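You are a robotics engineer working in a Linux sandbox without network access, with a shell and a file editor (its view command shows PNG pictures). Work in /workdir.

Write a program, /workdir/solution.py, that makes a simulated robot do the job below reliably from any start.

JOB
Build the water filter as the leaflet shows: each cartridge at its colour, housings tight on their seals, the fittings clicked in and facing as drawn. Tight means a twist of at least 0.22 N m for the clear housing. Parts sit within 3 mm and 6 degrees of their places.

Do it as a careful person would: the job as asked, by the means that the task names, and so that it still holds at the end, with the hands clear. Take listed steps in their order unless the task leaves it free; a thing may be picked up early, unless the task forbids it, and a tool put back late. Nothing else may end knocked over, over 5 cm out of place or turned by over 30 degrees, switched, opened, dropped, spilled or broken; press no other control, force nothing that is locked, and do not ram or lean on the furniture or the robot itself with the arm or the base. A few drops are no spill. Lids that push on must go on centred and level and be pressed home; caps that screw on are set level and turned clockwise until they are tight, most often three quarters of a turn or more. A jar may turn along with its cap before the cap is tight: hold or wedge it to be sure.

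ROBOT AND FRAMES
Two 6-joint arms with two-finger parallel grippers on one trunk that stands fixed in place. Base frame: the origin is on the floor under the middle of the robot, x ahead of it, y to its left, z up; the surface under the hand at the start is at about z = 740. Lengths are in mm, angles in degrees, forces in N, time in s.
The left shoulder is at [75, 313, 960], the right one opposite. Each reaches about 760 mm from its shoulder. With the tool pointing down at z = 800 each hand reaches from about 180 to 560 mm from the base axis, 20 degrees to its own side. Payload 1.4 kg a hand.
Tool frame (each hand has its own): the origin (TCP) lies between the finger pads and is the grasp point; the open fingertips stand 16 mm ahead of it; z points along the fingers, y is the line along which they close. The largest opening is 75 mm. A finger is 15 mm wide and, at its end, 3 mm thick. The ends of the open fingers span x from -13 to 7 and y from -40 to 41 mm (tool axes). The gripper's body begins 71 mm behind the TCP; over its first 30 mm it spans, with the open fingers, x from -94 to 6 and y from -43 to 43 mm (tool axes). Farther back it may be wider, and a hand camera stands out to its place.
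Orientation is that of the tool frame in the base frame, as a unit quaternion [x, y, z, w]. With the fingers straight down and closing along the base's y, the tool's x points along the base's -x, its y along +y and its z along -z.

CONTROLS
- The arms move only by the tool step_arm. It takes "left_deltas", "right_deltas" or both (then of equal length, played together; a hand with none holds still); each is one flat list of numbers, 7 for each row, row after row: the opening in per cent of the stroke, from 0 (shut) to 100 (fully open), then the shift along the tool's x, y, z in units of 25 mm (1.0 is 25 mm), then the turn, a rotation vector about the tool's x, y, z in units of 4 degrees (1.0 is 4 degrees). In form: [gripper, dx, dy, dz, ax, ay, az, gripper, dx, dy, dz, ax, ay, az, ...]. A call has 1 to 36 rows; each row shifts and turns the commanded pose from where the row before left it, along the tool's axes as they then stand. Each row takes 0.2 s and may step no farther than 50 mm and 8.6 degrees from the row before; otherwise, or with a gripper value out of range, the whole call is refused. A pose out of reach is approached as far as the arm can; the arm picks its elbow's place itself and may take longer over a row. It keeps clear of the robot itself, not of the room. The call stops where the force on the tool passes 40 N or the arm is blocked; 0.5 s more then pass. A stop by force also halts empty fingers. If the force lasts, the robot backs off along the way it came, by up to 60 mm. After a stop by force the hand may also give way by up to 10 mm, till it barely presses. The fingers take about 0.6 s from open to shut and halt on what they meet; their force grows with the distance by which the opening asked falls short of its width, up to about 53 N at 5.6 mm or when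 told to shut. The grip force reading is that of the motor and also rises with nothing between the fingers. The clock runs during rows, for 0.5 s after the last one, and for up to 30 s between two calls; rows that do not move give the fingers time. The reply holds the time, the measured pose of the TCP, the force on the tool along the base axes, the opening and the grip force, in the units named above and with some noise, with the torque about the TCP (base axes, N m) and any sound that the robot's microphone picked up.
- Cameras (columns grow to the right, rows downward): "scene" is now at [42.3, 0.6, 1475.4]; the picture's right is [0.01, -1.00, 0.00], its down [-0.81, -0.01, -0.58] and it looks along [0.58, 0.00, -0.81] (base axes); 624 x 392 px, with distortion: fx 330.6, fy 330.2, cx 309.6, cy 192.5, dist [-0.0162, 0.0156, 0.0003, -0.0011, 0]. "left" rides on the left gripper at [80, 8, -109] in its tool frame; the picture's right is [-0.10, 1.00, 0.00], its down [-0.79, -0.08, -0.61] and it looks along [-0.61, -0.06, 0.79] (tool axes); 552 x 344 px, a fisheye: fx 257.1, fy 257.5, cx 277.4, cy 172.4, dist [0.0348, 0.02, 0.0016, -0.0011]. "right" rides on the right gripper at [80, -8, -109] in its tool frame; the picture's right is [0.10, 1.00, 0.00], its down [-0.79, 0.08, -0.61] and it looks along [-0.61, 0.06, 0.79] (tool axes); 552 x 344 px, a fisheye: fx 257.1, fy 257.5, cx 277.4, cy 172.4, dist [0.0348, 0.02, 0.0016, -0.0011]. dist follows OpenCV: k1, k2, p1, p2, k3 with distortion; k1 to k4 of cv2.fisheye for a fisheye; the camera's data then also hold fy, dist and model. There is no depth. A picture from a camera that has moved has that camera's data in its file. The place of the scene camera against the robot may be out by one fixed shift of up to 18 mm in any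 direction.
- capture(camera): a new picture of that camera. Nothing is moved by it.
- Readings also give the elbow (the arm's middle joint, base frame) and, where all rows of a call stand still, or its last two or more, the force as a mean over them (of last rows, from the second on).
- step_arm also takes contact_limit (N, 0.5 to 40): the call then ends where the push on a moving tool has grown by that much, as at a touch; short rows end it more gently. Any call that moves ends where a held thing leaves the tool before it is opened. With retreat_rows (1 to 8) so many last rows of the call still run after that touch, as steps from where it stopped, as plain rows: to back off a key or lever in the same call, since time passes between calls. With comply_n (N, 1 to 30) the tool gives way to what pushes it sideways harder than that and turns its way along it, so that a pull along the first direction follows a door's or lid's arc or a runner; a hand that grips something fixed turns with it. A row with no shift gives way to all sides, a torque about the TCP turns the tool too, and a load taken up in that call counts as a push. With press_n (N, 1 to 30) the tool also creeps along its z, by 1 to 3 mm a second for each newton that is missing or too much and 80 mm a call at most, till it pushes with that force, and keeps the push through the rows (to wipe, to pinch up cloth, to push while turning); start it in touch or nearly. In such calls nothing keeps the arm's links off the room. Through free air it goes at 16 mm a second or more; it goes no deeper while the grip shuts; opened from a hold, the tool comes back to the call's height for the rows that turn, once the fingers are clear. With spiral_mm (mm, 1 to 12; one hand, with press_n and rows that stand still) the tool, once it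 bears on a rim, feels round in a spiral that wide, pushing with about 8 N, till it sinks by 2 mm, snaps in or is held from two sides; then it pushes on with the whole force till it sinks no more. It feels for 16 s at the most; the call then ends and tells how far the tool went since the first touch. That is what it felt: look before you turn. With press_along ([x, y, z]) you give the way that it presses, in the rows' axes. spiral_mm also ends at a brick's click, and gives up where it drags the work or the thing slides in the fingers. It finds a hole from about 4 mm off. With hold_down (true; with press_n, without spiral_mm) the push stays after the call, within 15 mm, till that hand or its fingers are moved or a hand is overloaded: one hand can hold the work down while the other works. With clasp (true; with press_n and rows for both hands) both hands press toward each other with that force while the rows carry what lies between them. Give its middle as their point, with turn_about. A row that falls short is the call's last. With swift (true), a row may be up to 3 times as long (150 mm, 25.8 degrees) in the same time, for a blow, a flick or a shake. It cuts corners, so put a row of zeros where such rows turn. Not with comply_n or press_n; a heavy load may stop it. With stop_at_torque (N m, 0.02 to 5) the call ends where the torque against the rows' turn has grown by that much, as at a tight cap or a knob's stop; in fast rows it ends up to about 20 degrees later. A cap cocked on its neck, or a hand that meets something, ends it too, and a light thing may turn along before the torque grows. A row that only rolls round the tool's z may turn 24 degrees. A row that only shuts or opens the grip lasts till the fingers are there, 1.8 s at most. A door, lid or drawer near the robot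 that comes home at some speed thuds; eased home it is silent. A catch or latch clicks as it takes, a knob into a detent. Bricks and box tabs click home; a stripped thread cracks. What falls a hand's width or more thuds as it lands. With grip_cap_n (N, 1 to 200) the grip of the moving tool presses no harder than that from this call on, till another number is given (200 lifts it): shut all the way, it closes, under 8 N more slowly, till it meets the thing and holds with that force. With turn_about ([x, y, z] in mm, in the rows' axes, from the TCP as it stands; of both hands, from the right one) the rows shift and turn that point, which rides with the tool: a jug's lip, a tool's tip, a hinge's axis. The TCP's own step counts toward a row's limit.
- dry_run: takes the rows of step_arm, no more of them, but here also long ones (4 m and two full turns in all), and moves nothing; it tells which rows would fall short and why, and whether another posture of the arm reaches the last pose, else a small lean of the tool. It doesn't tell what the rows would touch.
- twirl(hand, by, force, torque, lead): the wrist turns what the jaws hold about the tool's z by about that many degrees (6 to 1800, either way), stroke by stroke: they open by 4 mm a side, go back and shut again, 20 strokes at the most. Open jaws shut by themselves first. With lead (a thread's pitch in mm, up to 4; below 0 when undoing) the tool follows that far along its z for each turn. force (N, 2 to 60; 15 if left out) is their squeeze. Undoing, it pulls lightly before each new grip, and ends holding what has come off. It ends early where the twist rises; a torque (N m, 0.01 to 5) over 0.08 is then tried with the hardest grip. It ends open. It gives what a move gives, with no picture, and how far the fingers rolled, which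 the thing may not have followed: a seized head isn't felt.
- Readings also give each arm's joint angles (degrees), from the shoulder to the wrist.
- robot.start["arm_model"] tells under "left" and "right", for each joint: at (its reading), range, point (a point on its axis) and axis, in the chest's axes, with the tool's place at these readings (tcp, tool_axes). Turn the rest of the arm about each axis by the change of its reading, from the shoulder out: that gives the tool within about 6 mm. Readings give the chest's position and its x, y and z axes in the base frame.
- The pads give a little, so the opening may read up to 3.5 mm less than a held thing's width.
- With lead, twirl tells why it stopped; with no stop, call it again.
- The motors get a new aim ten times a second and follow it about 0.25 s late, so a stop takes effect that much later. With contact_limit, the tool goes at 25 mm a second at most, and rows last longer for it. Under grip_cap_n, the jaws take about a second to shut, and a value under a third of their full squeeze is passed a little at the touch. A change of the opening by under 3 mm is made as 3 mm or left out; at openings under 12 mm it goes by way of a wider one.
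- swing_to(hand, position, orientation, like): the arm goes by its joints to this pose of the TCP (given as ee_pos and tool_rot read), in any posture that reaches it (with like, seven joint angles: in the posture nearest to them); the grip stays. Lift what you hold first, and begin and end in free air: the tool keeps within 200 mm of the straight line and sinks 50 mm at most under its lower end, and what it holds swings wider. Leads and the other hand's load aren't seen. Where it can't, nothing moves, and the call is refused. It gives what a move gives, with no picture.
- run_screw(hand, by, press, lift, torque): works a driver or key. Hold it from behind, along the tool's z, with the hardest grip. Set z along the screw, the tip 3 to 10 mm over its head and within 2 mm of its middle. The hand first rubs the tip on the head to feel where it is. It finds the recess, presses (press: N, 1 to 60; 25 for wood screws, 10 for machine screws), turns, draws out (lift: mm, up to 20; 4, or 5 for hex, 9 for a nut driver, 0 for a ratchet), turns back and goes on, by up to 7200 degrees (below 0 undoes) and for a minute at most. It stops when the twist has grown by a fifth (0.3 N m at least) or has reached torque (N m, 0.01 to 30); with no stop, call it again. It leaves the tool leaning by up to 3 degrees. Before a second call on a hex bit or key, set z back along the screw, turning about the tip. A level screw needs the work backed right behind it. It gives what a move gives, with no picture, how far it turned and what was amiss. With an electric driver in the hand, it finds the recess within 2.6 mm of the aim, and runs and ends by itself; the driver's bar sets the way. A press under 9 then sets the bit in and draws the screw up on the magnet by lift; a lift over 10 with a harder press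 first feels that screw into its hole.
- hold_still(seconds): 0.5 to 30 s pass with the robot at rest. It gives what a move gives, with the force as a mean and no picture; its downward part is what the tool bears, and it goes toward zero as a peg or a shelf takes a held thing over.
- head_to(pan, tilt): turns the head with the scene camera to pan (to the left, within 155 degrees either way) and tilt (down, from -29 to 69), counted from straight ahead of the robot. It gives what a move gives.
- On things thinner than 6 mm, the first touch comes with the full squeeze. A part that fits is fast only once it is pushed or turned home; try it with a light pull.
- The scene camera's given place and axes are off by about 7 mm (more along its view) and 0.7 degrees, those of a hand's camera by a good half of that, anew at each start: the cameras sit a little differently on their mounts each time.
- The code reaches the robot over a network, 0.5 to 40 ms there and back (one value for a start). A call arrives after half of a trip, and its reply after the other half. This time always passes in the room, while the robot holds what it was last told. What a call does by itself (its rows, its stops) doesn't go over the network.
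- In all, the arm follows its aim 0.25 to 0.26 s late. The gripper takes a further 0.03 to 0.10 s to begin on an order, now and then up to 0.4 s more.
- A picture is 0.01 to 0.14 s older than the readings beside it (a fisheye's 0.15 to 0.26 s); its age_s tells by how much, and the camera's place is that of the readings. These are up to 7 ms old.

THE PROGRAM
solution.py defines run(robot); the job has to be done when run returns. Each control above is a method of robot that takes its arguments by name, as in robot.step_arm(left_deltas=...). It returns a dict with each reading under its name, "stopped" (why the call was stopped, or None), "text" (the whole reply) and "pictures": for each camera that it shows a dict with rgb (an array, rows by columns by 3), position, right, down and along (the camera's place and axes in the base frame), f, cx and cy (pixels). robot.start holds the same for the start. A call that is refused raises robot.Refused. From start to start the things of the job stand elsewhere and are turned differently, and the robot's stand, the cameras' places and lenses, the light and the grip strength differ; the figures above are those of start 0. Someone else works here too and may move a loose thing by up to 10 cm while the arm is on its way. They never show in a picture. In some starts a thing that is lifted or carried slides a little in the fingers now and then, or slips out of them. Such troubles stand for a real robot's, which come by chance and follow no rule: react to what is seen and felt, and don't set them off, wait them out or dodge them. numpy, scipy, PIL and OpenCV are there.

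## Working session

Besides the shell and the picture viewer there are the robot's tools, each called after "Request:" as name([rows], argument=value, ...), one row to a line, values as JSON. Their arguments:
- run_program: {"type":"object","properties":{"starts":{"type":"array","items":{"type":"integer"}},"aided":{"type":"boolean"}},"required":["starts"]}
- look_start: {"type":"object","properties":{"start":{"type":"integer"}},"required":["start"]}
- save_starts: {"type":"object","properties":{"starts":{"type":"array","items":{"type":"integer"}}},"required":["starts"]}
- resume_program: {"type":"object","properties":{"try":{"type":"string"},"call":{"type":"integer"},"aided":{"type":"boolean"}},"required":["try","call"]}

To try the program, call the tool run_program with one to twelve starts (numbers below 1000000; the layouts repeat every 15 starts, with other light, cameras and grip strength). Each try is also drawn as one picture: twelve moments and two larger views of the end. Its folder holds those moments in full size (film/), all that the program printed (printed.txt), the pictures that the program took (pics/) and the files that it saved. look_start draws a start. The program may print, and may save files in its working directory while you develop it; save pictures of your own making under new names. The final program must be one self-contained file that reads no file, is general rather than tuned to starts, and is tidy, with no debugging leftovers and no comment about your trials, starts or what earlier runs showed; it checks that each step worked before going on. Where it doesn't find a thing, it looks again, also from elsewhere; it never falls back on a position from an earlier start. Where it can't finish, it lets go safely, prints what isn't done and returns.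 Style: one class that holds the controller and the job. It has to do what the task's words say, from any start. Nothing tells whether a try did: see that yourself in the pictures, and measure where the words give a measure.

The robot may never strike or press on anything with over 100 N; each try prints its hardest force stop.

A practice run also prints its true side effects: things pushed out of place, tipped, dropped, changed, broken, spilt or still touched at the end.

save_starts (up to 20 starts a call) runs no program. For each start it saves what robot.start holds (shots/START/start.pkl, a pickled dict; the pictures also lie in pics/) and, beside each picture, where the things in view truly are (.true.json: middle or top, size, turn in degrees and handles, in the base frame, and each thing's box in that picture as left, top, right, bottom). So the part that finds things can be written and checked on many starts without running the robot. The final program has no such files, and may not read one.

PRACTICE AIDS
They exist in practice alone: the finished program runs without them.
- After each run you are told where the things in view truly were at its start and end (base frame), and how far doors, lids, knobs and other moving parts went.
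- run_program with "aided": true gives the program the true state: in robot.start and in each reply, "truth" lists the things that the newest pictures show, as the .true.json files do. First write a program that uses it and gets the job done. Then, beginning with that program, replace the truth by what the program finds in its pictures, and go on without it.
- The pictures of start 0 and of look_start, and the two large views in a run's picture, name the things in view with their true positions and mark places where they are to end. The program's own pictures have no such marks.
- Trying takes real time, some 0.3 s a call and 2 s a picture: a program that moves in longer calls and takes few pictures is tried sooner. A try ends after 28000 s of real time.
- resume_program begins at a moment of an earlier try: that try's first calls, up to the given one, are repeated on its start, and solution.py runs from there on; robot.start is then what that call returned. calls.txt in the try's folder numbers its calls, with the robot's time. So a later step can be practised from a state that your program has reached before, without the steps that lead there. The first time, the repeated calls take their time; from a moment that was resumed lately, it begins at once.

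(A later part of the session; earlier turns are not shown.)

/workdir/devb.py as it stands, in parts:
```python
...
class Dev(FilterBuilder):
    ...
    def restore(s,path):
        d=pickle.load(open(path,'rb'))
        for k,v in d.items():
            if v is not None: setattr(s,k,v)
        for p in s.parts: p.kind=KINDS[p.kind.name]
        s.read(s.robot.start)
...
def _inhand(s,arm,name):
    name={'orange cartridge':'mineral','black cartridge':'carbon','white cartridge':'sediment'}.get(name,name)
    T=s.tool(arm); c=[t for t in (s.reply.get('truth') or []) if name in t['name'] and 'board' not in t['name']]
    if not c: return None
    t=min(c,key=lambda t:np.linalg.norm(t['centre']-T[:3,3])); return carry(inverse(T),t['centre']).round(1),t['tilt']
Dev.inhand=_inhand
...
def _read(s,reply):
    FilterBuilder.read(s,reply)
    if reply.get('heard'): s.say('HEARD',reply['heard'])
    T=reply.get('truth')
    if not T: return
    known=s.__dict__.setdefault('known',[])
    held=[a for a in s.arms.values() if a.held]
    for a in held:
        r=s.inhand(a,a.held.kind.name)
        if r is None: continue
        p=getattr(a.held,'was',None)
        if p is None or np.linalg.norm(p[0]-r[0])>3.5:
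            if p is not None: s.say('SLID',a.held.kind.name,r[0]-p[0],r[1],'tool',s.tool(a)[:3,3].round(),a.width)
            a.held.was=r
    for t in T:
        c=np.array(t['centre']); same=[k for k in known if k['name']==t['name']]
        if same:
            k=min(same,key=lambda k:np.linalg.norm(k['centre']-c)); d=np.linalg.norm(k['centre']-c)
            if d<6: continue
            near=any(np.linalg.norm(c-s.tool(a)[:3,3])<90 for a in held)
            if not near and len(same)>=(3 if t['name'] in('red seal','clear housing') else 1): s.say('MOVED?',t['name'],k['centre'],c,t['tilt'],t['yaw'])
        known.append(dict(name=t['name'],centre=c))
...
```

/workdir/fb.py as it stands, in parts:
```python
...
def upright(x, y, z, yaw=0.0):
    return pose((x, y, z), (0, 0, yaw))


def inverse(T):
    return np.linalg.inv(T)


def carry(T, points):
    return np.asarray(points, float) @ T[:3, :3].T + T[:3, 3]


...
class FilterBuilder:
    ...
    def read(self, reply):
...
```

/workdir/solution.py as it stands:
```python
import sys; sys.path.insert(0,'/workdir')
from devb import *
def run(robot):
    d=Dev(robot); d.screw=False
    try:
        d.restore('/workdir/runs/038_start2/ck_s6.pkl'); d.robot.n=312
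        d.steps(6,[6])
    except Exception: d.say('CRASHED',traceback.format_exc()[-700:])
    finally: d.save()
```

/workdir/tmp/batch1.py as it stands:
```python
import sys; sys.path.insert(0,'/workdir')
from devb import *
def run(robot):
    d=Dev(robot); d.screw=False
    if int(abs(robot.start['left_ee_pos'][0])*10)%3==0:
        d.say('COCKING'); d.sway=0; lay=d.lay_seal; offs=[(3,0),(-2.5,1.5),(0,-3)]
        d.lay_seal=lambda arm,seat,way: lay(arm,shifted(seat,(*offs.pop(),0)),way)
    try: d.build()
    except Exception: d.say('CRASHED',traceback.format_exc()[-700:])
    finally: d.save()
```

```bash
cd /workdir; r=$(ls -d runs/* | tail -1); echo $r; cat $r/out.txt | cut -c1-200
```

```text
runs/041_start2
[362] landmark right 0.93 26 [-2.59 -2.23 -0.02 -0.2   0.18  0.23]
[362] locate housing 0.58 [-1.66 -1.53 -1.4  -0.25  0.2   0.  ]
[362] plan housing namespace(cost=np.float64(11.055213915198385), pitch=55, pick=np.float64(-23.56398151869256), put=np.float64(49.41181279828987))
[369] landmark right 0.84 19 [ 0.12 -0.62  0.69 -0.07 -0.09 -0.12]
[369] locate housing 0.64 [-0.2  -0.12  0.63  0.04 -0.56 -0.  ]
[374] gripped 0.36 [ 0.3   0.19  0.28 -0.17 -0.39  0.  ] 51.2 52.0
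[377] in hand 0.53 68 [-1.8   0.75  0.76  0.02  0.22  0.  ] 51.2
[383] SLID housing [ 3.9  1.1 -8.5] 0 tool [ 529.  108. 1006.] 51.2
[385] in hand 0.52 68 [ 0.09  0.13  0.03  0.14 -0.05  0.  ] 51.2
[385] landmark base 0.0 0 [0. 0. 0. 0. 0. 0.]
[385] NO LANDMARK
[390] over (0, 0) 1.1 3.01 [([-83.4, -3.1, 214.0], 0, 90)]
[397]   sink 0 -1.25 [-0.99 -0.54] [0.7 0.6 0.4] [([-82.7, -1.9, 195.0], 0, 90)]
[402] MOVED? red seal [534.  99. 781.] [533. 100. 774.] 0 -144.0
[406]   sink 0 2.45 [0.77 0.17] [ 0.6 -0.9  1.6] [([-85.2, 1.0, 109.0], 0, 89)]
[407] seated 1.87 [0.63 0.57 2.05] [([-85.2, 1.0, 109.0], 0, 89)]
[408] SLID housing [-3.6  2.   1.7] 0 tool [527. 110. 868.] 68.2
[411] landmark base 0.77 88 [-0.63  0.82  0.2   0.22 -0.04 -0.31]
[411] stands 0.45 114 [ 0.37 -0.04  0.99 -0.09  0.07  0.  ]
[411] DONE housing [([-85.2, 1.0, 109.0], 0, 89)] 
[411] CHECKPOINT s7 calls 358
[420] TIMES {'swing_to': [6.0, 9.0, 6.0], 'step_arm': [41.0, 143.0, 63.0], 'capture': [6.0, 11.0, 0.0]} wall 165.23 cpu 2.86
```

```bash
cd /workdir; python3 - <<'E'
s=open('devb.py').read()
s=s.replace('''    t=min(c,key=lambda t:np.linalg.norm(t['centre']-T[:3,3])); return carry(inverse(T),t['centre']).round(1),t['tilt']''','''    if not hasattr(s,'frame'):
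        tt=s.robot.start['truth']; P=[];Q=[]
        for k,nm in (('base','filter base'),('left','cartridge board'),('right','housing board')):
            for t in tt:
                if t['name']==nm: P.append(t['centre'][:2]); Q.append(s.things[k][:2,3])
        s.frame=np.eye(4)
        if len(P)>1:
            P,Q=np.array(P),np.array(Q); a=complex(*[0,0])+np.sum(((Q-Q.mean(0))@[1,1j])*np.conj((P-P.mean(0))@[1,1j]))
            s.frame=upright(*Q.mean(0),0,np.degrees(np.angle(a)))@upright(*-P.mean(0),0)
    t=min(c,key=lambda t:np.linalg.norm(t['centre']-T[:3,3])); return carry(inverse(T)@s.frame,t['centre']).round(1),t['tilt']''')
s=s.replace("    for a in held:\n        r=s.inhand","    for a in held:\n        if a.width>a.held.kind.width+6: continue\n        r=s.inhand")
open('devb.py','w').write(s)
E
cp tmp/batch1.py solution.py; python3 - <<'E'
import sys; sys.path.insert(0,'/workdir')
from devb import *
L=pickle.load(open('/workdir/runs/038_start2/log.pkl','rb'))
class R: start=L['start']; Refused=Exception
d=Dev(R); d.restore('/workdir/runs/038_start2/ck_s6.pkl'); print(d.inhand(d.arms['right'],'housing'), d.frame)
E
rm -f out.txt
```

```text
(array([-201.3, -135.7,  149.1]), 0) [[ 1.   -0.02  0.   -0.43]
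 [ 0.02  1.    0.    0.59]
 [ 0.    0.    1.    0.  ]
 [ 0.    0.    0.    1.  ]]
```

Request:
run_program(starts=[0,1,2,3,4,5,6,8,9,10,11,12], aided=true)

```text
start 0: the program ran to its end; ended at 830 s after 716 calls; force stops 0; side effects: none; picture: runs/042_start0/film.png
truly, at the start (base frame, mm): filter base middle [506.0, 53.0, 770.0], turned -78.0 degrees; red seal middle [373.0, 484.0, 762.0], turned -91.0 degrees; sediment cartridge middle [555.0, 396.0, 802.0], turned -91.0 degrees; red seal middle [371.0, 400.0, 762.0], turned -91.0 degrees; carbon cartridge middle [553.0, 312.0, 802.0], turned -91.0 degrees; red seal middle [369.0, 316.0, 762.0], turned -91.0 degrees; mineral cartridge middle [557.0, 480.0, 802.0], turned -91.0 degrees; clear housing middle [531.0, -212.0, 819.0], turned -94.0 degrees; clear housing middle [526.0, -296.0, 819.0], turned -94.0 degrees; clear housing middle [521.0, -380.0, 819.0], turned -94.0 degrees; inlet elbow middle [464.0, 457.0, 776.0], turned -91.0 degrees; pressure gauge middle [462.0, 348.0, 787.0], turned -91.0 degrees; swan-neck spout middle [408.0, -258.0, 827.0], turned -94.0 degrees; tap wheel middle [402.0, -359.0, 764.0], turned -94.0 degrees; housing board middle [466.0, -293.0, 754.0], turned -94.0 degrees; cartridge board middle [463.0, 398.0, 754.0], turned -91.0 degrees
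truly, at the end (base frame, mm): filter base middle [505.0, 54.0, 770.0], turned -78.0 degrees; red seal middle [487.0, 136.0, 774.0], turned -143.0 degrees; sediment cartridge middle [488.0, 137.0, 836.0], turned -125.0 degrees; red seal middle [506.0, 53.0, 774.0], turned -137.0 degrees; carbon cartridge middle [505.0, 54.0, 836.0], turned -121.0 degrees; red seal middle [524.0, -30.0, 774.0], turned -133.0 degrees; mineral cartridge middle [523.0, -29.0, 836.0], turned -143.0 degrees; clear housing middle [487.0, 137.0, 849.0], turned -30.0 degrees; clear housing middle [505.0, 54.0, 849.0], turned -16.0 degrees; clear housing middle [524.0, -30.0, 849.0], turned -53.0 degrees; inlet elbow middle [499.0, 225.0, 796.0], turned -77.0 degrees; pressure gauge middle [444.0, 204.0, 807.0], turned -78.0 degrees; swan-neck spout middle [639.0, -81.0, 749.0], turned 19.0 degrees; tap wheel middle [512.0, -108.0, 800.0], turned -42.0 degrees; cartridge board middle [463.0, 398.0, 754.0], turned -91.0 degrees; housing board middle [466.0, -292.0, 754.0], turned -94.0 degrees

start 1: the program ran to its end; ended at 797 s after 681 calls; force stops 0; side effects: none; picture: runs/042_start1/film.png
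truly, at the start (base frame, mm): filter base middle [501.0, 21.0, 770.0], turned -88.0 degrees; red seal middle [378.0, 435.0, 762.0], turned -89.0 degrees; sediment cartridge middle [564.0, 355.0, 802.0], turned -89.0 degrees; red seal middle [380.0, 351.0, 762.0], turned -89.0 degrees; carbon cartridge middle [566.0, 271.0, 802.0], turned -89.0 degrees; red seal middle [382.0, 267.0, 762.0], turned -89.0 degrees; mineral cartridge middle [562.0, 439.0, 802.0], turned -89.0 degrees; clear housing middle [516.0, -258.0, 819.0], turned -83.0 degrees; clear housing middle [526.0, -341.0, 819.0], turned -83.0 degrees; clear housing middle [536.0, -425.0, 819.0], turned -83.0 degrees; inlet elbow middle [471.0, 411.0, 776.0], turned -89.0 degrees; pressure gauge middle [473.0, 303.0, 787.0], turned -89.0 degrees; swan-neck spout middle [403.0, -325.0, 827.0], turned -83.0 degrees; tap wheel middle [416.0, -426.0, 764.0], turned -83.0 degrees; cartridge board middle [472.0, 353.0, 754.0], turned -89.0 degrees; housing board middle [466.0, -349.0, 754.0], turned -83.0 degrees
truly, at the end (base frame, mm): filter base middle [501.0, 20.0, 770.0], turned -88.0 degrees; red seal middle [499.0, 105.0, 774.0], turned -136.0 degrees; sediment cartridge middle [498.0, 105.0, 836.0], turned -119.0 degrees; red seal middle [500.0, 21.0, 774.0], turned -132.0 degrees; carbon cartridge middle [501.0, 21.0, 836.0], turned -118.0 degrees; red seal middle [503.0, -65.0, 774.0], turned -119.0 degrees; mineral cartridge middle [503.0, -64.0, 836.0], turned -145.0 degrees; clear housing middle [498.0, 105.0, 849.0], turned 3.0 degrees; clear housing middle [501.0, 20.0, 849.0], turned 6.0 degrees; clear housing middle [503.0, -64.0, 849.0], turned -49.0 degrees; inlet elbow middle [526.0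, 190.0, 796.0], turned -89.0 degrees; pressure gauge middle [468.0, 180.0, 807.0], turned -88.0 degrees; swan-neck spout middle [536.0, -165.0, 848.0], turned -89.0 degrees; tap wheel middle [478.0, -140.0, 800.0], turned -42.0 degrees; cartridge board middle [472.0, 353.0, 754.0], turned -89.0 degrees; housing board middle [466.0, -349.0, 754.0], turned -83.0 degrees

start 2: the program ran to its end; ended at 832 s after 718 calls; force stops 0; side effects: none; picture: runs/042_start2/film.png
truly, at the start (base frame, mm): filter base middle [511.0, 18.0, 770.0], turned -106.0 degrees; red seal middle [373.0, 439.0, 762.0], turned -90.0 degrees; sediment cartridge middle [557.0, 355.0, 802.0], turned -90.0 degrees; red seal middle [373.0, 355.0, 762.0], turned -90.0 degrees; carbon cartridge middle [557.0, 271.0, 802.0], turned -90.0 degrees; red seal middle [373.0, 271.0, 762.0], turned -90.0 degrees; mineral cartridge middle [557.0, 439.0, 802.0], turned -90.0 degrees; clear housing middle [510.0, -244.0, 819.0], turned -90.0 degrees; clear housing middle [510.0, -328.0, 819.0], turned -90.0 degrees; clear housing middle [511.0, -412.0, 819.0], turned -90.0 degrees; inlet elbow middle [465.0, 413.0, 776.0], turned -90.0 degrees; pressure gauge middle [465.0, 305.0, 787.0], turned -90.0 degrees; swan-neck spout middle [390.0, -298.0, 827.0], turned -90.0 degrees; tap wheel middle [391.0, -399.0, 764.0], turned -90.0 degrees; housing board middle [450.0, -329.0, 754.0], turned -90.0 degrees; cartridge board middle [465.0, 355.0, 754.0], turned -90.0 degrees
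truly, at the end (base frame, mm): filter base middle [510.0, 18.0, 770.0], turned -105.0 degrees; red seal middle [533.0, 100.0, 774.0], turned -139.0 degrees; sediment cartridge middle [533.0, 100.0, 836.0], turned -120.0 degrees; red seal middle [510.0, 18.0, 774.0], turned -134.0 degrees; carbon cartridge middle [510.0, 18.0, 836.0], turned -118.0 degrees; red seal middle [488.0, -64.0, 774.0], turned -125.0 degrees; mineral cartridge middle [488.0, -63.0, 836.0], turned -149.0 degrees; clear housing middle [533.0, 100.0, 849.0], turned -16.0 degrees; clear housing middle [510.0, 18.0, 849.0], turned -14.0 degrees; clear housing middle [488.0, -64.0, 849.0], turned -47.0 degrees; inlet elbow middle [584.0, 173.0, 796.0], turned -107.0 degrees; pressure gauge middle [526.0, 180.0, 807.0], turned -105.0 degrees; swan-neck spout middle [488.0, -169.0, 848.0], turned -109.0 degrees; tap wheel middle [441.0, -129.0, 799.0], turned -74.0 degrees; cartridge board middle [465.0, 355.0, 754.0], turned -90.0 degrees; housing board middle [450.0, -329.0, 754.0], turned -90.0 degrees

start 3: the program ran to its end; ended at 278 s after 223 calls; force stops 0; side effects: none; picture: runs/042_start3/film.png
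truly, at the start (base frame, mm): filter base middle [476.0, 0.0, 770.0], turned -95.0 degrees; red seal middle [352.0, 439.0, 762.0], turned -93.0 degrees; sediment cartridge middle [532.0, 346.0, 802.0], turned -93.0 degrees; red seal middle [348.0, 355.0, 762.0], turned -93.0 degrees; carbon cartridge middle [528.0, 262.0, 802.0], turned -93.0 degrees; red seal middle [344.0, 271.0, 762.0], turned -93.0 degrees; mineral cartridge middle [536.0, 430.0, 802.0], turned -93.0 degrees; clear housing middle [514.0, -261.0, 819.0], turned -94.0 degrees; clear housing middle [509.0, -344.0, 819.0], turned -94.0 degrees; clear housing middle [504.0, -428.0, 819.0], turned -94.0 degrees; inlet elbow middle [443.0, 409.0, 776.0], turned -93.0 degrees; pressure gauge middle [438.0, 300.0, 787.0], turned -93.0 degrees; swan-neck spout middle [391.0, -306.0, 827.0], turned -94.0 degrees; tap wheel middle [385.0, -407.0, 764.0], turned -94.0 degrees; housing board middle [449.0, -341.0, 754.0], turned -94.0 degrees; cartridge board middle [440.0, 350.0, 754.0], turned -93.0 degrees
truly, at the end (base frame, mm): filter base middle [476.0, 0.0, 770.0], turned -95.0 degrees; red seal middle [352.0, 439.0, 762.0], turned -98.0 degrees; sediment cartridge middle [532.0, 346.0, 802.0], turned -93.0 degrees; red seal middle [475.0, 0.0, 774.0], turned -137.0 degrees; carbon cartridge middle [528.0, 262.0, 802.0], turned -93.0 degrees; red seal middle [468.0, -85.0, 780.0], turned -131.0 degrees; mineral cartridge middle [536.0, 430.0, 802.0], turned -93.0 degrees; clear housing middle [514.0, -261.0, 819.0], turned -94.0 degrees; clear housing middle [509.0, -344.0, 819.0], turned -94.0 degrees; clear housing middle [504.0, -428.0, 819.0], turned -94.0 degrees; inlet elbow middle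 [443.0, 409.0, 776.0], turned -93.0 degrees; pressure gauge middle [438.0, 300.0, 787.0], turned -93.0 degrees; swan-neck spout middle [391.0, -306.0, 827.0], turned -94.0 degrees; tap wheel middle [385.0, -407.0, 764.0], turned -94.0 degrees; cartridge board middle [440.0, 350.0, 754.0], turned -93.0 degrees; housing board middle [449.0, -341.0, 754.0], turned -94.0 degrees

start 4: the program ran to its end; ended at 783 s after 668 calls; force stops 0; side effects: none; picture: runs/042_start4/film.png
truly, at the start (base frame, mm): filter base middle [534.0, 9.0, 770.0], turned -96.0 degrees; red seal middle [377.0, 437.0, 762.0], turned -94.0 degrees; sediment cartridge middle [555.0, 342.0, 802.0], turned -94.0 degrees; red seal middle [371.0, 354.0, 762.0], turned -94.0 degrees; carbon cartridge middle [549.0, 258.0, 802.0], turned -94.0 degrees; red seal middle [366.0, 270.0, 762.0], turned -94.0 degrees; mineral cartridge middle [560.0, 425.0, 802.0], turned -94.0 degrees; clear housing middle [529.0, -271.0, 819.0], turned -88.0 degrees; clear housing middle [532.0, -355.0, 819.0], turned -88.0 degrees; clear housing middle [535.0, -439.0, 819.0], turned -88.0 degrees; inlet elbow middle [467.0, 406.0, 776.0], turned -94.0 degrees; pressure gauge middle [460.0, 298.0, 787.0], turned -94.0 degrees; swan-neck spout middle [411.0, -328.0, 827.0], turned -88.0 degrees; tap wheel middle [415.0, -429.0, 764.0], turned -88.0 degrees; housing board middle [472.0, -357.0, 754.0], turned -88.0 degrees; cartridge board middle [463.0, 348.0, 754.0], turned -94.0 degrees
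truly, at the end (base frame, mm): filter base middle [533.0, 9.0, 770.0], turned -96.0 degrees; red seal middle [542.0, 94.0, 774.0], turned -144.0 degrees; sediment cartridge middle [542.0, 93.0, 836.0], turned -123.0 degrees; red seal middle [534.0, 9.0, 774.0], turned -136.0 degrees; carbon cartridge middle [533.0, 9.0, 836.0], turned -121.0 degrees; red seal middle [525.0, -75.0, 774.0], turned -128.0 degrees; mineral cartridge middle [525.0, -76.0, 836.0], turned -148.0 degrees; clear housing middle [542.0, 94.0, 849.0], turned -12.0 degrees; clear housing middle [533.0, 9.0, 849.0], turned 8.0 degrees; clear housing middle [525.0, -76.0, 849.0], turned -46.0 degrees; inlet elbow middle [580.0, 174.0, 796.0], turned -96.0 degrees; pressure gauge middle [521.0, 171.0, 807.0], turned -96.0 degrees; swan-neck spout middle [543.0, -179.0, 848.0], turned -99.0 degrees; tap wheel middle [489.0, -147.0, 799.0], turned -57.0 degrees; cartridge board middle [463.0, 348.0, 754.0], turned -94.0 degrees; housing board middle [472.0, -357.0, 754.0], turned -88.0 degrees

start 5: the program ran to its end; ended at 948 s after 826 calls; force stops 0; side effects: none; picture: runs/042_start5/film.png
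truly, at the start (base frame, mm): filter base middle [526.0, 1.0, 770.0], turned -88.0 degrees; red seal middle [365.0, 425.0, 762.0], turned -93.0 degrees; sediment cartridge middle [544.0, 332.0, 802.0], turned -93.0 degrees; red seal middle [361.0, 341.0, 762.0], turned -93.0 degrees; carbon cartridge middle [541.0, 248.0, 802.0], turned -93.0 degrees; red seal middle [357.0, 257.0, 762.0], turned -93.0 degrees; mineral cartridge middle [548.0, 416.0, 802.0], turned -93.0 degrees; clear housing middle [530.0, -250.0, 819.0], turned -92.0 degrees; clear housing middle [527.0, -334.0, 819.0], turned -92.0 degrees; clear housing middle [524.0, -418.0, 819.0], turned -92.0 degrees; inlet elbow middle [455.0, 395.0, 776.0], turned -93.0 degrees; pressure gauge middle [450.0, 287.0, 787.0], turned -93.0 degrees; swan-neck spout middle [408.0, -298.0, 827.0], turned -92.0 degrees; tap wheel middle [405.0, -399.0, 764.0], turned -92.0 degrees; cartridge board middle [453.0, 337.0, 754.0], turned -93.0 degrees; housing board middle [467.0, -332.0, 754.0], turned -92.0 degrees
truly, at the end (base frame, mm): filter base middle [526.0, 1.0, 770.0], turned -88.0 degrees; red seal middle [524.0, 86.0, 774.0], turned -146.0 degrees; sediment cartridge middle [523.0, 85.0, 836.0], turned -125.0 degrees; red seal middle [527.0, 1.0, 774.0], turned -134.0 degrees; carbon cartridge middle [527.0, 1.0, 836.0], turned -120.0 degrees; red seal middle [529.0, -84.0, 774.0], turned -123.0 degrees; mineral cartridge middle [530.0, -84.0, 836.0], turned -147.0 degrees; clear housing middle [523.0, 86.0, 849.0], turned -50.0 degrees; clear housing middle [526.0, 1.0, 849.0], turned -31.0 degrees; clear housing middle [529.0, -84.0, 849.0], turned -53.0 degrees; inlet elbow middle [551.0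, 170.0, 796.0], turned -89.0 degrees; pressure gauge middle [493.0, 160.0, 808.0], turned -86.0 degrees; swan-neck spout middle [561.0, -184.0, 848.0], turned -92.0 degrees; tap wheel middle [504.0, -160.0, 799.0], turned -58.0 degrees; cartridge board middle [452.0, 336.0, 754.0], turned -93.0 degrees; housing board middle [467.0, -332.0, 754.0], turned -92.0 degrees

start 6: the program ran to its end; ended at 800 s after 682 calls; force stops 0; side effects: none; picture: runs/042_start6/film.png
truly, at the start (base frame, mm): filter base middle [513.0, 3.0, 770.0], turned -88.0 degrees; red seal middle [336.0, 416.0, 762.0], turned -89.0 degrees; sediment cartridge middle [520.0, 334.0, 802.0], turned -89.0 degrees; red seal middle [336.0, 332.0, 762.0], turned -89.0 degrees; carbon cartridge middle [521.0, 250.0, 802.0], turned -89.0 degrees; red seal middle [337.0, 248.0, 762.0], turned -89.0 degrees; mineral cartridge middle [520.0, 418.0, 802.0], turned -89.0 degrees; clear housing middle [518.0, -253.0, 819.0], turned -92.0 degrees; clear housing middle [515.0, -337.0, 819.0], turned -92.0 degrees; clear housing middle [512.0, -421.0, 819.0], turned -92.0 degrees; inlet elbow middle [428.0, 392.0, 776.0], turned -89.0 degrees; pressure gauge middle [429.0, 283.0, 787.0], turned -89.0 degrees; swan-neck spout middle [396.0, -301.0, 827.0], turned -92.0 degrees; tap wheel middle [393.0, -402.0, 764.0], turned -92.0 degrees; cartridge board middle [428.0, 333.0, 754.0], turned -89.0 degrees; housing board middle [455.0, -335.0, 754.0], turned -92.0 degrees
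truly, at the end (base frame, mm): filter base middle [513.0, 3.0, 770.0], turned -88.0 degrees; red seal middle [509.0, 88.0, 774.0], turned -137.0 degrees; sediment cartridge middle [510.0, 88.0, 836.0], turned -119.0 degrees; red seal middle [512.0, 4.0, 774.0], turned -130.0 degrees; carbon cartridge middle [513.0, 3.0, 836.0], turned -116.0 degrees; red seal middle [337.0, 248.0, 762.0], turned -89.0 degrees; mineral cartridge middle [517.0, -82.0, 836.0], turned -145.0 degrees; clear housing middle [509.0, 88.0, 849.0], turned -51.0 degrees; clear housing middle [513.0, 3.0, 849.0], turned -30.0 degrees; clear housing middle [516.0, -82.0, 849.0], turned -53.0 degrees; inlet elbow middle [536.0, 173.0, 796.0], turned -88.0 degrees; pressure gauge middle [478.0, 162.0, 807.0], turned -88.0 degrees; swan-neck spout middle [549.0, -181.0, 848.0], turned -91.0 degrees; tap wheel middle [491.0, -158.0, 799.0], turned -57.0 degrees; cartridge board middle [428.0, 333.0, 754.0], turned -89.0 degrees; housing board middle [455.0, -335.0, 754.0], turned -92.0 degrees

start 8: the program ran to its end; ended at 744 s after 620 calls; force stops 0; side effects: none; picture: runs/042_start8/film.png
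truly, at the start (base frame, mm): filter base middle [477.0, 24.0, 770.0], turned -94.0 degrees; red seal middle [373.0, 439.0, 762.0], turned -90.0 degrees; sediment cartridge middle [557.0, 355.0, 802.0], turned -90.0 degrees; red seal middle [373.0, 355.0, 762.0], turned -90.0 degrees; carbon cartridge middle [557.0, 271.0, 802.0], turned -90.0 degrees; red seal middle [373.0, 271.0, 762.0], turned -90.0 degrees; mineral cartridge middle [557.0, 439.0, 802.0], turned -90.0 degrees; clear housing middle [507.0, -241.0, 819.0], turned -94.0 degrees; clear housing middle [502.0, -325.0, 819.0], turned -94.0 degrees; clear housing middle [496.0, -409.0, 819.0], turned -94.0 degrees; inlet elbow middle [465.0, 413.0, 776.0], turned -90.0 degrees; pressure gauge middle [465.0, 305.0, 787.0], turned -90.0 degrees; swan-neck spout middle [384.0, -286.0, 827.0], turned -94.0 degrees; tap wheel middle [377.0, -387.0, 764.0], turned -94.0 degrees; housing board middle [442.0, -321.0, 754.0], turned -94.0 degrees; cartridge board middle [465.0, 355.0, 754.0], turned -90.0 degrees
truly, at the end (base frame, mm): filter base middle [477.0, 24.0, 770.0], turned -94.0 degrees; red seal middle [482.0, 108.0, 774.0], turned -138.0 degrees; sediment cartridge middle [482.0, 109.0, 836.0], turned -121.0 degrees; red seal middle [477.0, 24.0, 774.0], turned -134.0 degrees; carbon cartridge middle [477.0, 24.0, 836.0], turned -120.0 degrees; red seal middle [472.0, -61.0, 774.0], turned -124.0 degrees; mineral cartridge middle [471.0, -61.0, 836.0], turned -148.0 degrees; clear housing middle [482.0, 109.0, 849.0], turned -16.0 degrees; clear housing middle [477.0, 24.0, 849.0], turned 4.0 degrees; clear housing middle [471.0, -61.0, 849.0], turned -49.0 degrees; inlet elbow middle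 [517.0, 190.0, 796.0], turned -94.0 degrees; pressure gauge middle [459.0, 185.0, 807.0], turned -94.0 degrees; swan-neck spout middle [493.0, -164.0, 848.0], turned -97.0 degrees; tap wheel middle [439.0, -134.0, 800.0], turned -62.0 degrees; housing board middle [442.0, -321.0, 754.0], turned -94.0 degrees; cartridge board middle [465.0, 355.0, 754.0], turned -90.0 degrees

start 9: the program ran to its end; ended at 711 s after 612 calls; force stops 0; side effects: none; picture: runs/042_start9/film.png
truly, at the start (base frame, mm): filter base middle [491.0, 8.0, 770.0], turned -87.0 degrees; red seal middle [344.0, 433.0, 762.0], turned -90.0 degrees; sediment cartridge middle [527.0, 348.0, 802.0], turned -90.0 degrees; red seal middle [343.0, 349.0, 762.0], turned -90.0 degrees; carbon cartridge middle [527.0, 264.0, 802.0], turned -90.0 degrees; red seal middle [343.0, 265.0, 762.0], turned -90.0 degrees; mineral cartridge middle [528.0, 432.0, 802.0], turned -90.0 degrees; clear housing middle [521.0, -272.0, 819.0], turned -97.0 degrees; clear housing middle [512.0, -356.0, 819.0], turned -97.0 degrees; clear housing middle [502.0, -439.0, 819.0], turned -97.0 degrees; inlet elbow middle [436.0, 407.0, 776.0], turned -90.0 degrees; pressure gauge middle [435.0, 298.0, 787.0], turned -90.0 degrees; swan-neck spout middle [396.0, -311.0, 827.0], turned -97.0 degrees; tap wheel middle [385.0, -411.0, 764.0], turned -97.0 degrees; cartridge board middle [435.0, 348.0, 754.0], turned -90.0 degrees; housing board middle [452.0, -349.0, 754.0], turned -97.0 degrees
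truly, at the end (base frame, mm): filter base middle [491.0, 9.0, 770.0], turned -87.0 degrees; red seal middle [485.0, 94.0, 774.0], turned -143.0 degrees; sediment cartridge middle [486.0, 93.0, 836.0], turned -123.0 degrees; red seal middle [490.0, 9.0, 774.0], turned -136.0 degrees; carbon cartridge middle [490.0, 9.0, 836.0], turned -119.0 degrees; red seal middle [346.0, 267.0, 762.0], turned -88.0 degrees; mineral cartridge middle [496.0, -76.0, 836.0], turned -149.0 degrees; clear housing middle [486.0, 93.0, 849.0], turned -11.0 degrees; clear housing middle [491.0, 9.0, 849.0], turned 11.0 degrees; clear housing middle [496.0, -76.0, 849.0], turned -52.0 degrees; inlet elbow middle [511.0, 179.0, 796.0], turned -88.0 degrees; pressure gauge middle [453.0, 167.0, 807.0], turned -87.0 degrees; swan-neck spout middle [530.0, -175.0, 848.0], turned -89.0 degrees; tap wheel middle [383.0, -413.0, 765.0], turned -97.0 degrees; cartridge board middle [435.0, 348.0, 754.0], turned -90.0 degrees; housing board middle [452.0, -349.0, 754.0], turned -97.0 degrees

start 10: the program ran to its end; ended at 788 s after 677 calls; force stops 0; side effects: none; picture: runs/042_start10/film.png
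truly, at the start (base frame, mm): filter base middle [486.0, 23.0, 770.0], turned -96.0 degrees; red seal middle [373.0, 439.0, 762.0], turned -90.0 degrees; sediment cartridge middle [557.0, 355.0, 802.0], turned -90.0 degrees; red seal middle [373.0, 355.0, 762.0], turned -90.0 degrees; carbon cartridge middle [557.0, 271.0, 802.0], turned -90.0 degrees; red seal middle [373.0, 271.0, 762.0], turned -90.0 degrees; mineral cartridge middle [557.0, 439.0, 802.0], turned -90.0 degrees; clear housing middle [517.0, -248.0, 819.0], turned -96.0 degrees; clear housing middle [509.0, -331.0, 819.0], turned -96.0 degrees; clear housing middle [500.0, -415.0, 819.0], turned -96.0 degrees; inlet elbow middle [465.0, 413.0, 776.0], turned -90.0 degrees; pressure gauge middle [465.0, 305.0, 787.0], turned -90.0 degrees; swan-neck spout middle [392.0, -289.0, 827.0], turned -96.0 degrees; tap wheel middle [382.0, -389.0, 764.0], turned -96.0 degrees; housing board middle [449.0, -325.0, 754.0], turned -96.0 degrees; cartridge board middle [465.0, 355.0, 754.0], turned -90.0 degrees
truly, at the end (base frame, mm): filter base middle [485.0, 23.0, 770.0], turned -96.0 degrees; red seal middle [494.0, 107.0, 774.0], turned -139.0 degrees; sediment cartridge middle [494.0, 107.0, 836.0], turned -120.0 degrees; red seal middle [486.0, 22.0, 774.0], turned -135.0 degrees; carbon cartridge middle [485.0, 22.0, 836.0], turned -119.0 degrees; red seal middle [476.0, -61.0, 774.0], turned -124.0 degrees; mineral cartridge middle [475.0, -62.0, 836.0], turned -147.0 degrees; clear housing middle [494.0, 107.0, 849.0], turned -27.0 degrees; clear housing middle [485.0, 23.0, 849.0], turned 1.0 degrees; clear housing middle [476.0, -62.0, 849.0], turned -53.0 degrees; inlet elbow middle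 [533.0, 187.0, 796.0], turned -97.0 degrees; pressure gauge middle [475.0, 185.0, 807.0], turned -96.0 degrees; swan-neck spout middle [493.0, -165.0, 848.0], turned -99.0 degrees; tap wheel middle [440.0, -133.0, 800.0], turned -73.0 degrees; cartridge board middle [465.0, 355.0, 754.0], turned -90.0 degrees; housing board middle [449.0, -326.0, 754.0], turned -96.0 degrees

start 11: the program ran to its end; ended at 133 s after 113 calls; force stops 0; side effects: none; picture: runs/042_start11/film.png
truly, at the start (base frame, mm): filter base middle [506.0, -2.0, 770.0], turned -85.0 degrees; red seal middle [347.0, 444.0, 762.0], turned -95.0 degrees; sediment cartridge middle [523.0, 345.0, 802.0], turned -95.0 degrees; red seal middle [340.0, 360.0, 762.0], turned -95.0 degrees; carbon cartridge middle [516.0, 261.0, 802.0], turned -95.0 degrees; red seal middle [333.0, 277.0, 762.0], turned -95.0 degrees; mineral cartridge middle [530.0, 429.0, 802.0], turned -95.0 degrees; clear housing middle [506.0, -259.0, 819.0], turned -85.0 degrees; clear housing middle [513.0, -342.0, 819.0], turned -85.0 degrees; clear housing middle [520.0, -426.0, 819.0], turned -85.0 degrees; inlet elbow middle [436.0, 411.0, 776.0], turned -95.0 degrees; pressure gauge middle [427.0, 303.0, 787.0], turned -95.0 degrees; swan-neck spout middle [391.0, -321.0, 827.0], turned -85.0 degrees; tap wheel middle [399.0, -422.0, 764.0], turned -85.0 degrees; cartridge board middle [431.0, 353.0, 754.0], turned -95.0 degrees; housing board middle [453.0, -347.0, 754.0], turned -85.0 degrees
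truly, at the end (base frame, mm): filter base middle [506.0, -2.0, 770.0], turned -85.0 degrees; red seal middle [347.0, 444.0, 762.0], turned -95.0 degrees; sediment cartridge middle [523.0, 345.0, 802.0], turned -95.0 degrees; red seal middle [340.0, 360.0, 762.0], turned -95.0 degrees; carbon cartridge middle [516.0, 261.0, 802.0], turned -95.0 degrees; red seal middle [333.0, 277.0, 762.0], turned -95.0 degrees; mineral cartridge middle [530.0, 429.0, 802.0], turned -95.0 degrees; clear housing middle [506.0, -259.0, 819.0], turned -85.0 degrees; clear housing middle [513.0, -342.0, 819.0], turned -85.0 degrees; clear housing middle [520.0, -426.0, 819.0], turned -85.0 degrees; inlet elbow middle [436.0, 411.0, 776.0], turned -95.0 degrees; pressure gauge middle [427.0, 303.0, 787.0], turned -95.0 degrees; swan-neck spout middle [391.0, -321.0, 827.0], turned -85.0 degrees; tap wheel middle [399.0, -422.0, 764.0], turned -85.0 degrees; housing board middle [453.0, -347.0, 754.0], turned -85.0 degrees

start 12: the program ran to its end; ended at 761 s after 638 calls; force stops 0; side effects: none; picture: runs/042_start12/film.png
truly, at the start (base frame, mm): filter base middle [502.0, 4.0, 770.0], turned -87.0 degrees; red seal middle [368.0, 432.0, 762.0], turned -89.0 degrees; sediment cartridge middle [554.0, 351.0, 802.0], turned -89.0 degrees; red seal middle [370.0, 348.0, 762.0], turned -89.0 degrees; carbon cartridge middle [555.0, 267.0, 802.0], turned -89.0 degrees; red seal middle [371.0, 264.0, 762.0], turned -89.0 degrees; mineral cartridge middle [552.0, 435.0, 802.0], turned -89.0 degrees; clear housing middle [515.0, -263.0, 819.0], turned -91.0 degrees; clear housing middle [514.0, -347.0, 819.0], turned -91.0 degrees; clear housing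 middle [513.0, -431.0, 819.0], turned -91.0 degrees; inlet elbow middle [461.0, 408.0, 776.0], turned -89.0 degrees; pressure gauge middle [462.0, 300.0, 787.0], turned -89.0 degrees; swan-neck spout middle [394.0, -314.0, 827.0], turned -91.0 degrees; tap wheel middle [393.0, -415.0, 764.0], turned -91.0 degrees; cartridge board middle [462.0, 350.0, 754.0], turned -89.0 degrees; housing board middle [454.0, -346.0, 754.0], turned -91.0 degrees
truly, at the end (base frame, mm): filter base middle [501.0, 4.0, 770.0], turned -87.0 degrees; red seal middle [496.0, 89.0, 774.0], turned -139.0 degrees; sediment cartridge middle [497.0, 89.0, 836.0], turned -121.0 degrees; red seal middle [501.0, 3.0, 774.0], turned -134.0 degrees; carbon cartridge middle [501.0, 4.0, 836.0], turned -118.0 degrees; red seal middle [506.0, -81.0, 774.0], turned -122.0 degrees; mineral cartridge middle [506.0, -80.0, 836.0], turned -146.0 degrees; clear housing middle [496.0, 89.0, 849.0], turned -22.0 degrees; clear housing middle [501.0, 4.0, 849.0], turned -27.0 degrees; clear housing middle [506.0, -81.0, 849.0], turned -50.0 degrees; inlet elbow middle [522.0, 174.0, 796.0], turned -88.0 degrees; pressure gauge middle [464.0, 162.0, 807.0], turned -87.0 degrees; swan-neck spout middle [542.0, -180.0, 848.0], turned -88.0 degrees; tap wheel middle [483.0, -157.0, 799.0], turned -54.0 degrees; cartridge board middle [461.0, 350.0, 754.0], turned -89.0 degrees; housing board middle [454.0, -346.0, 754.0], turned -91.0 degrees
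```

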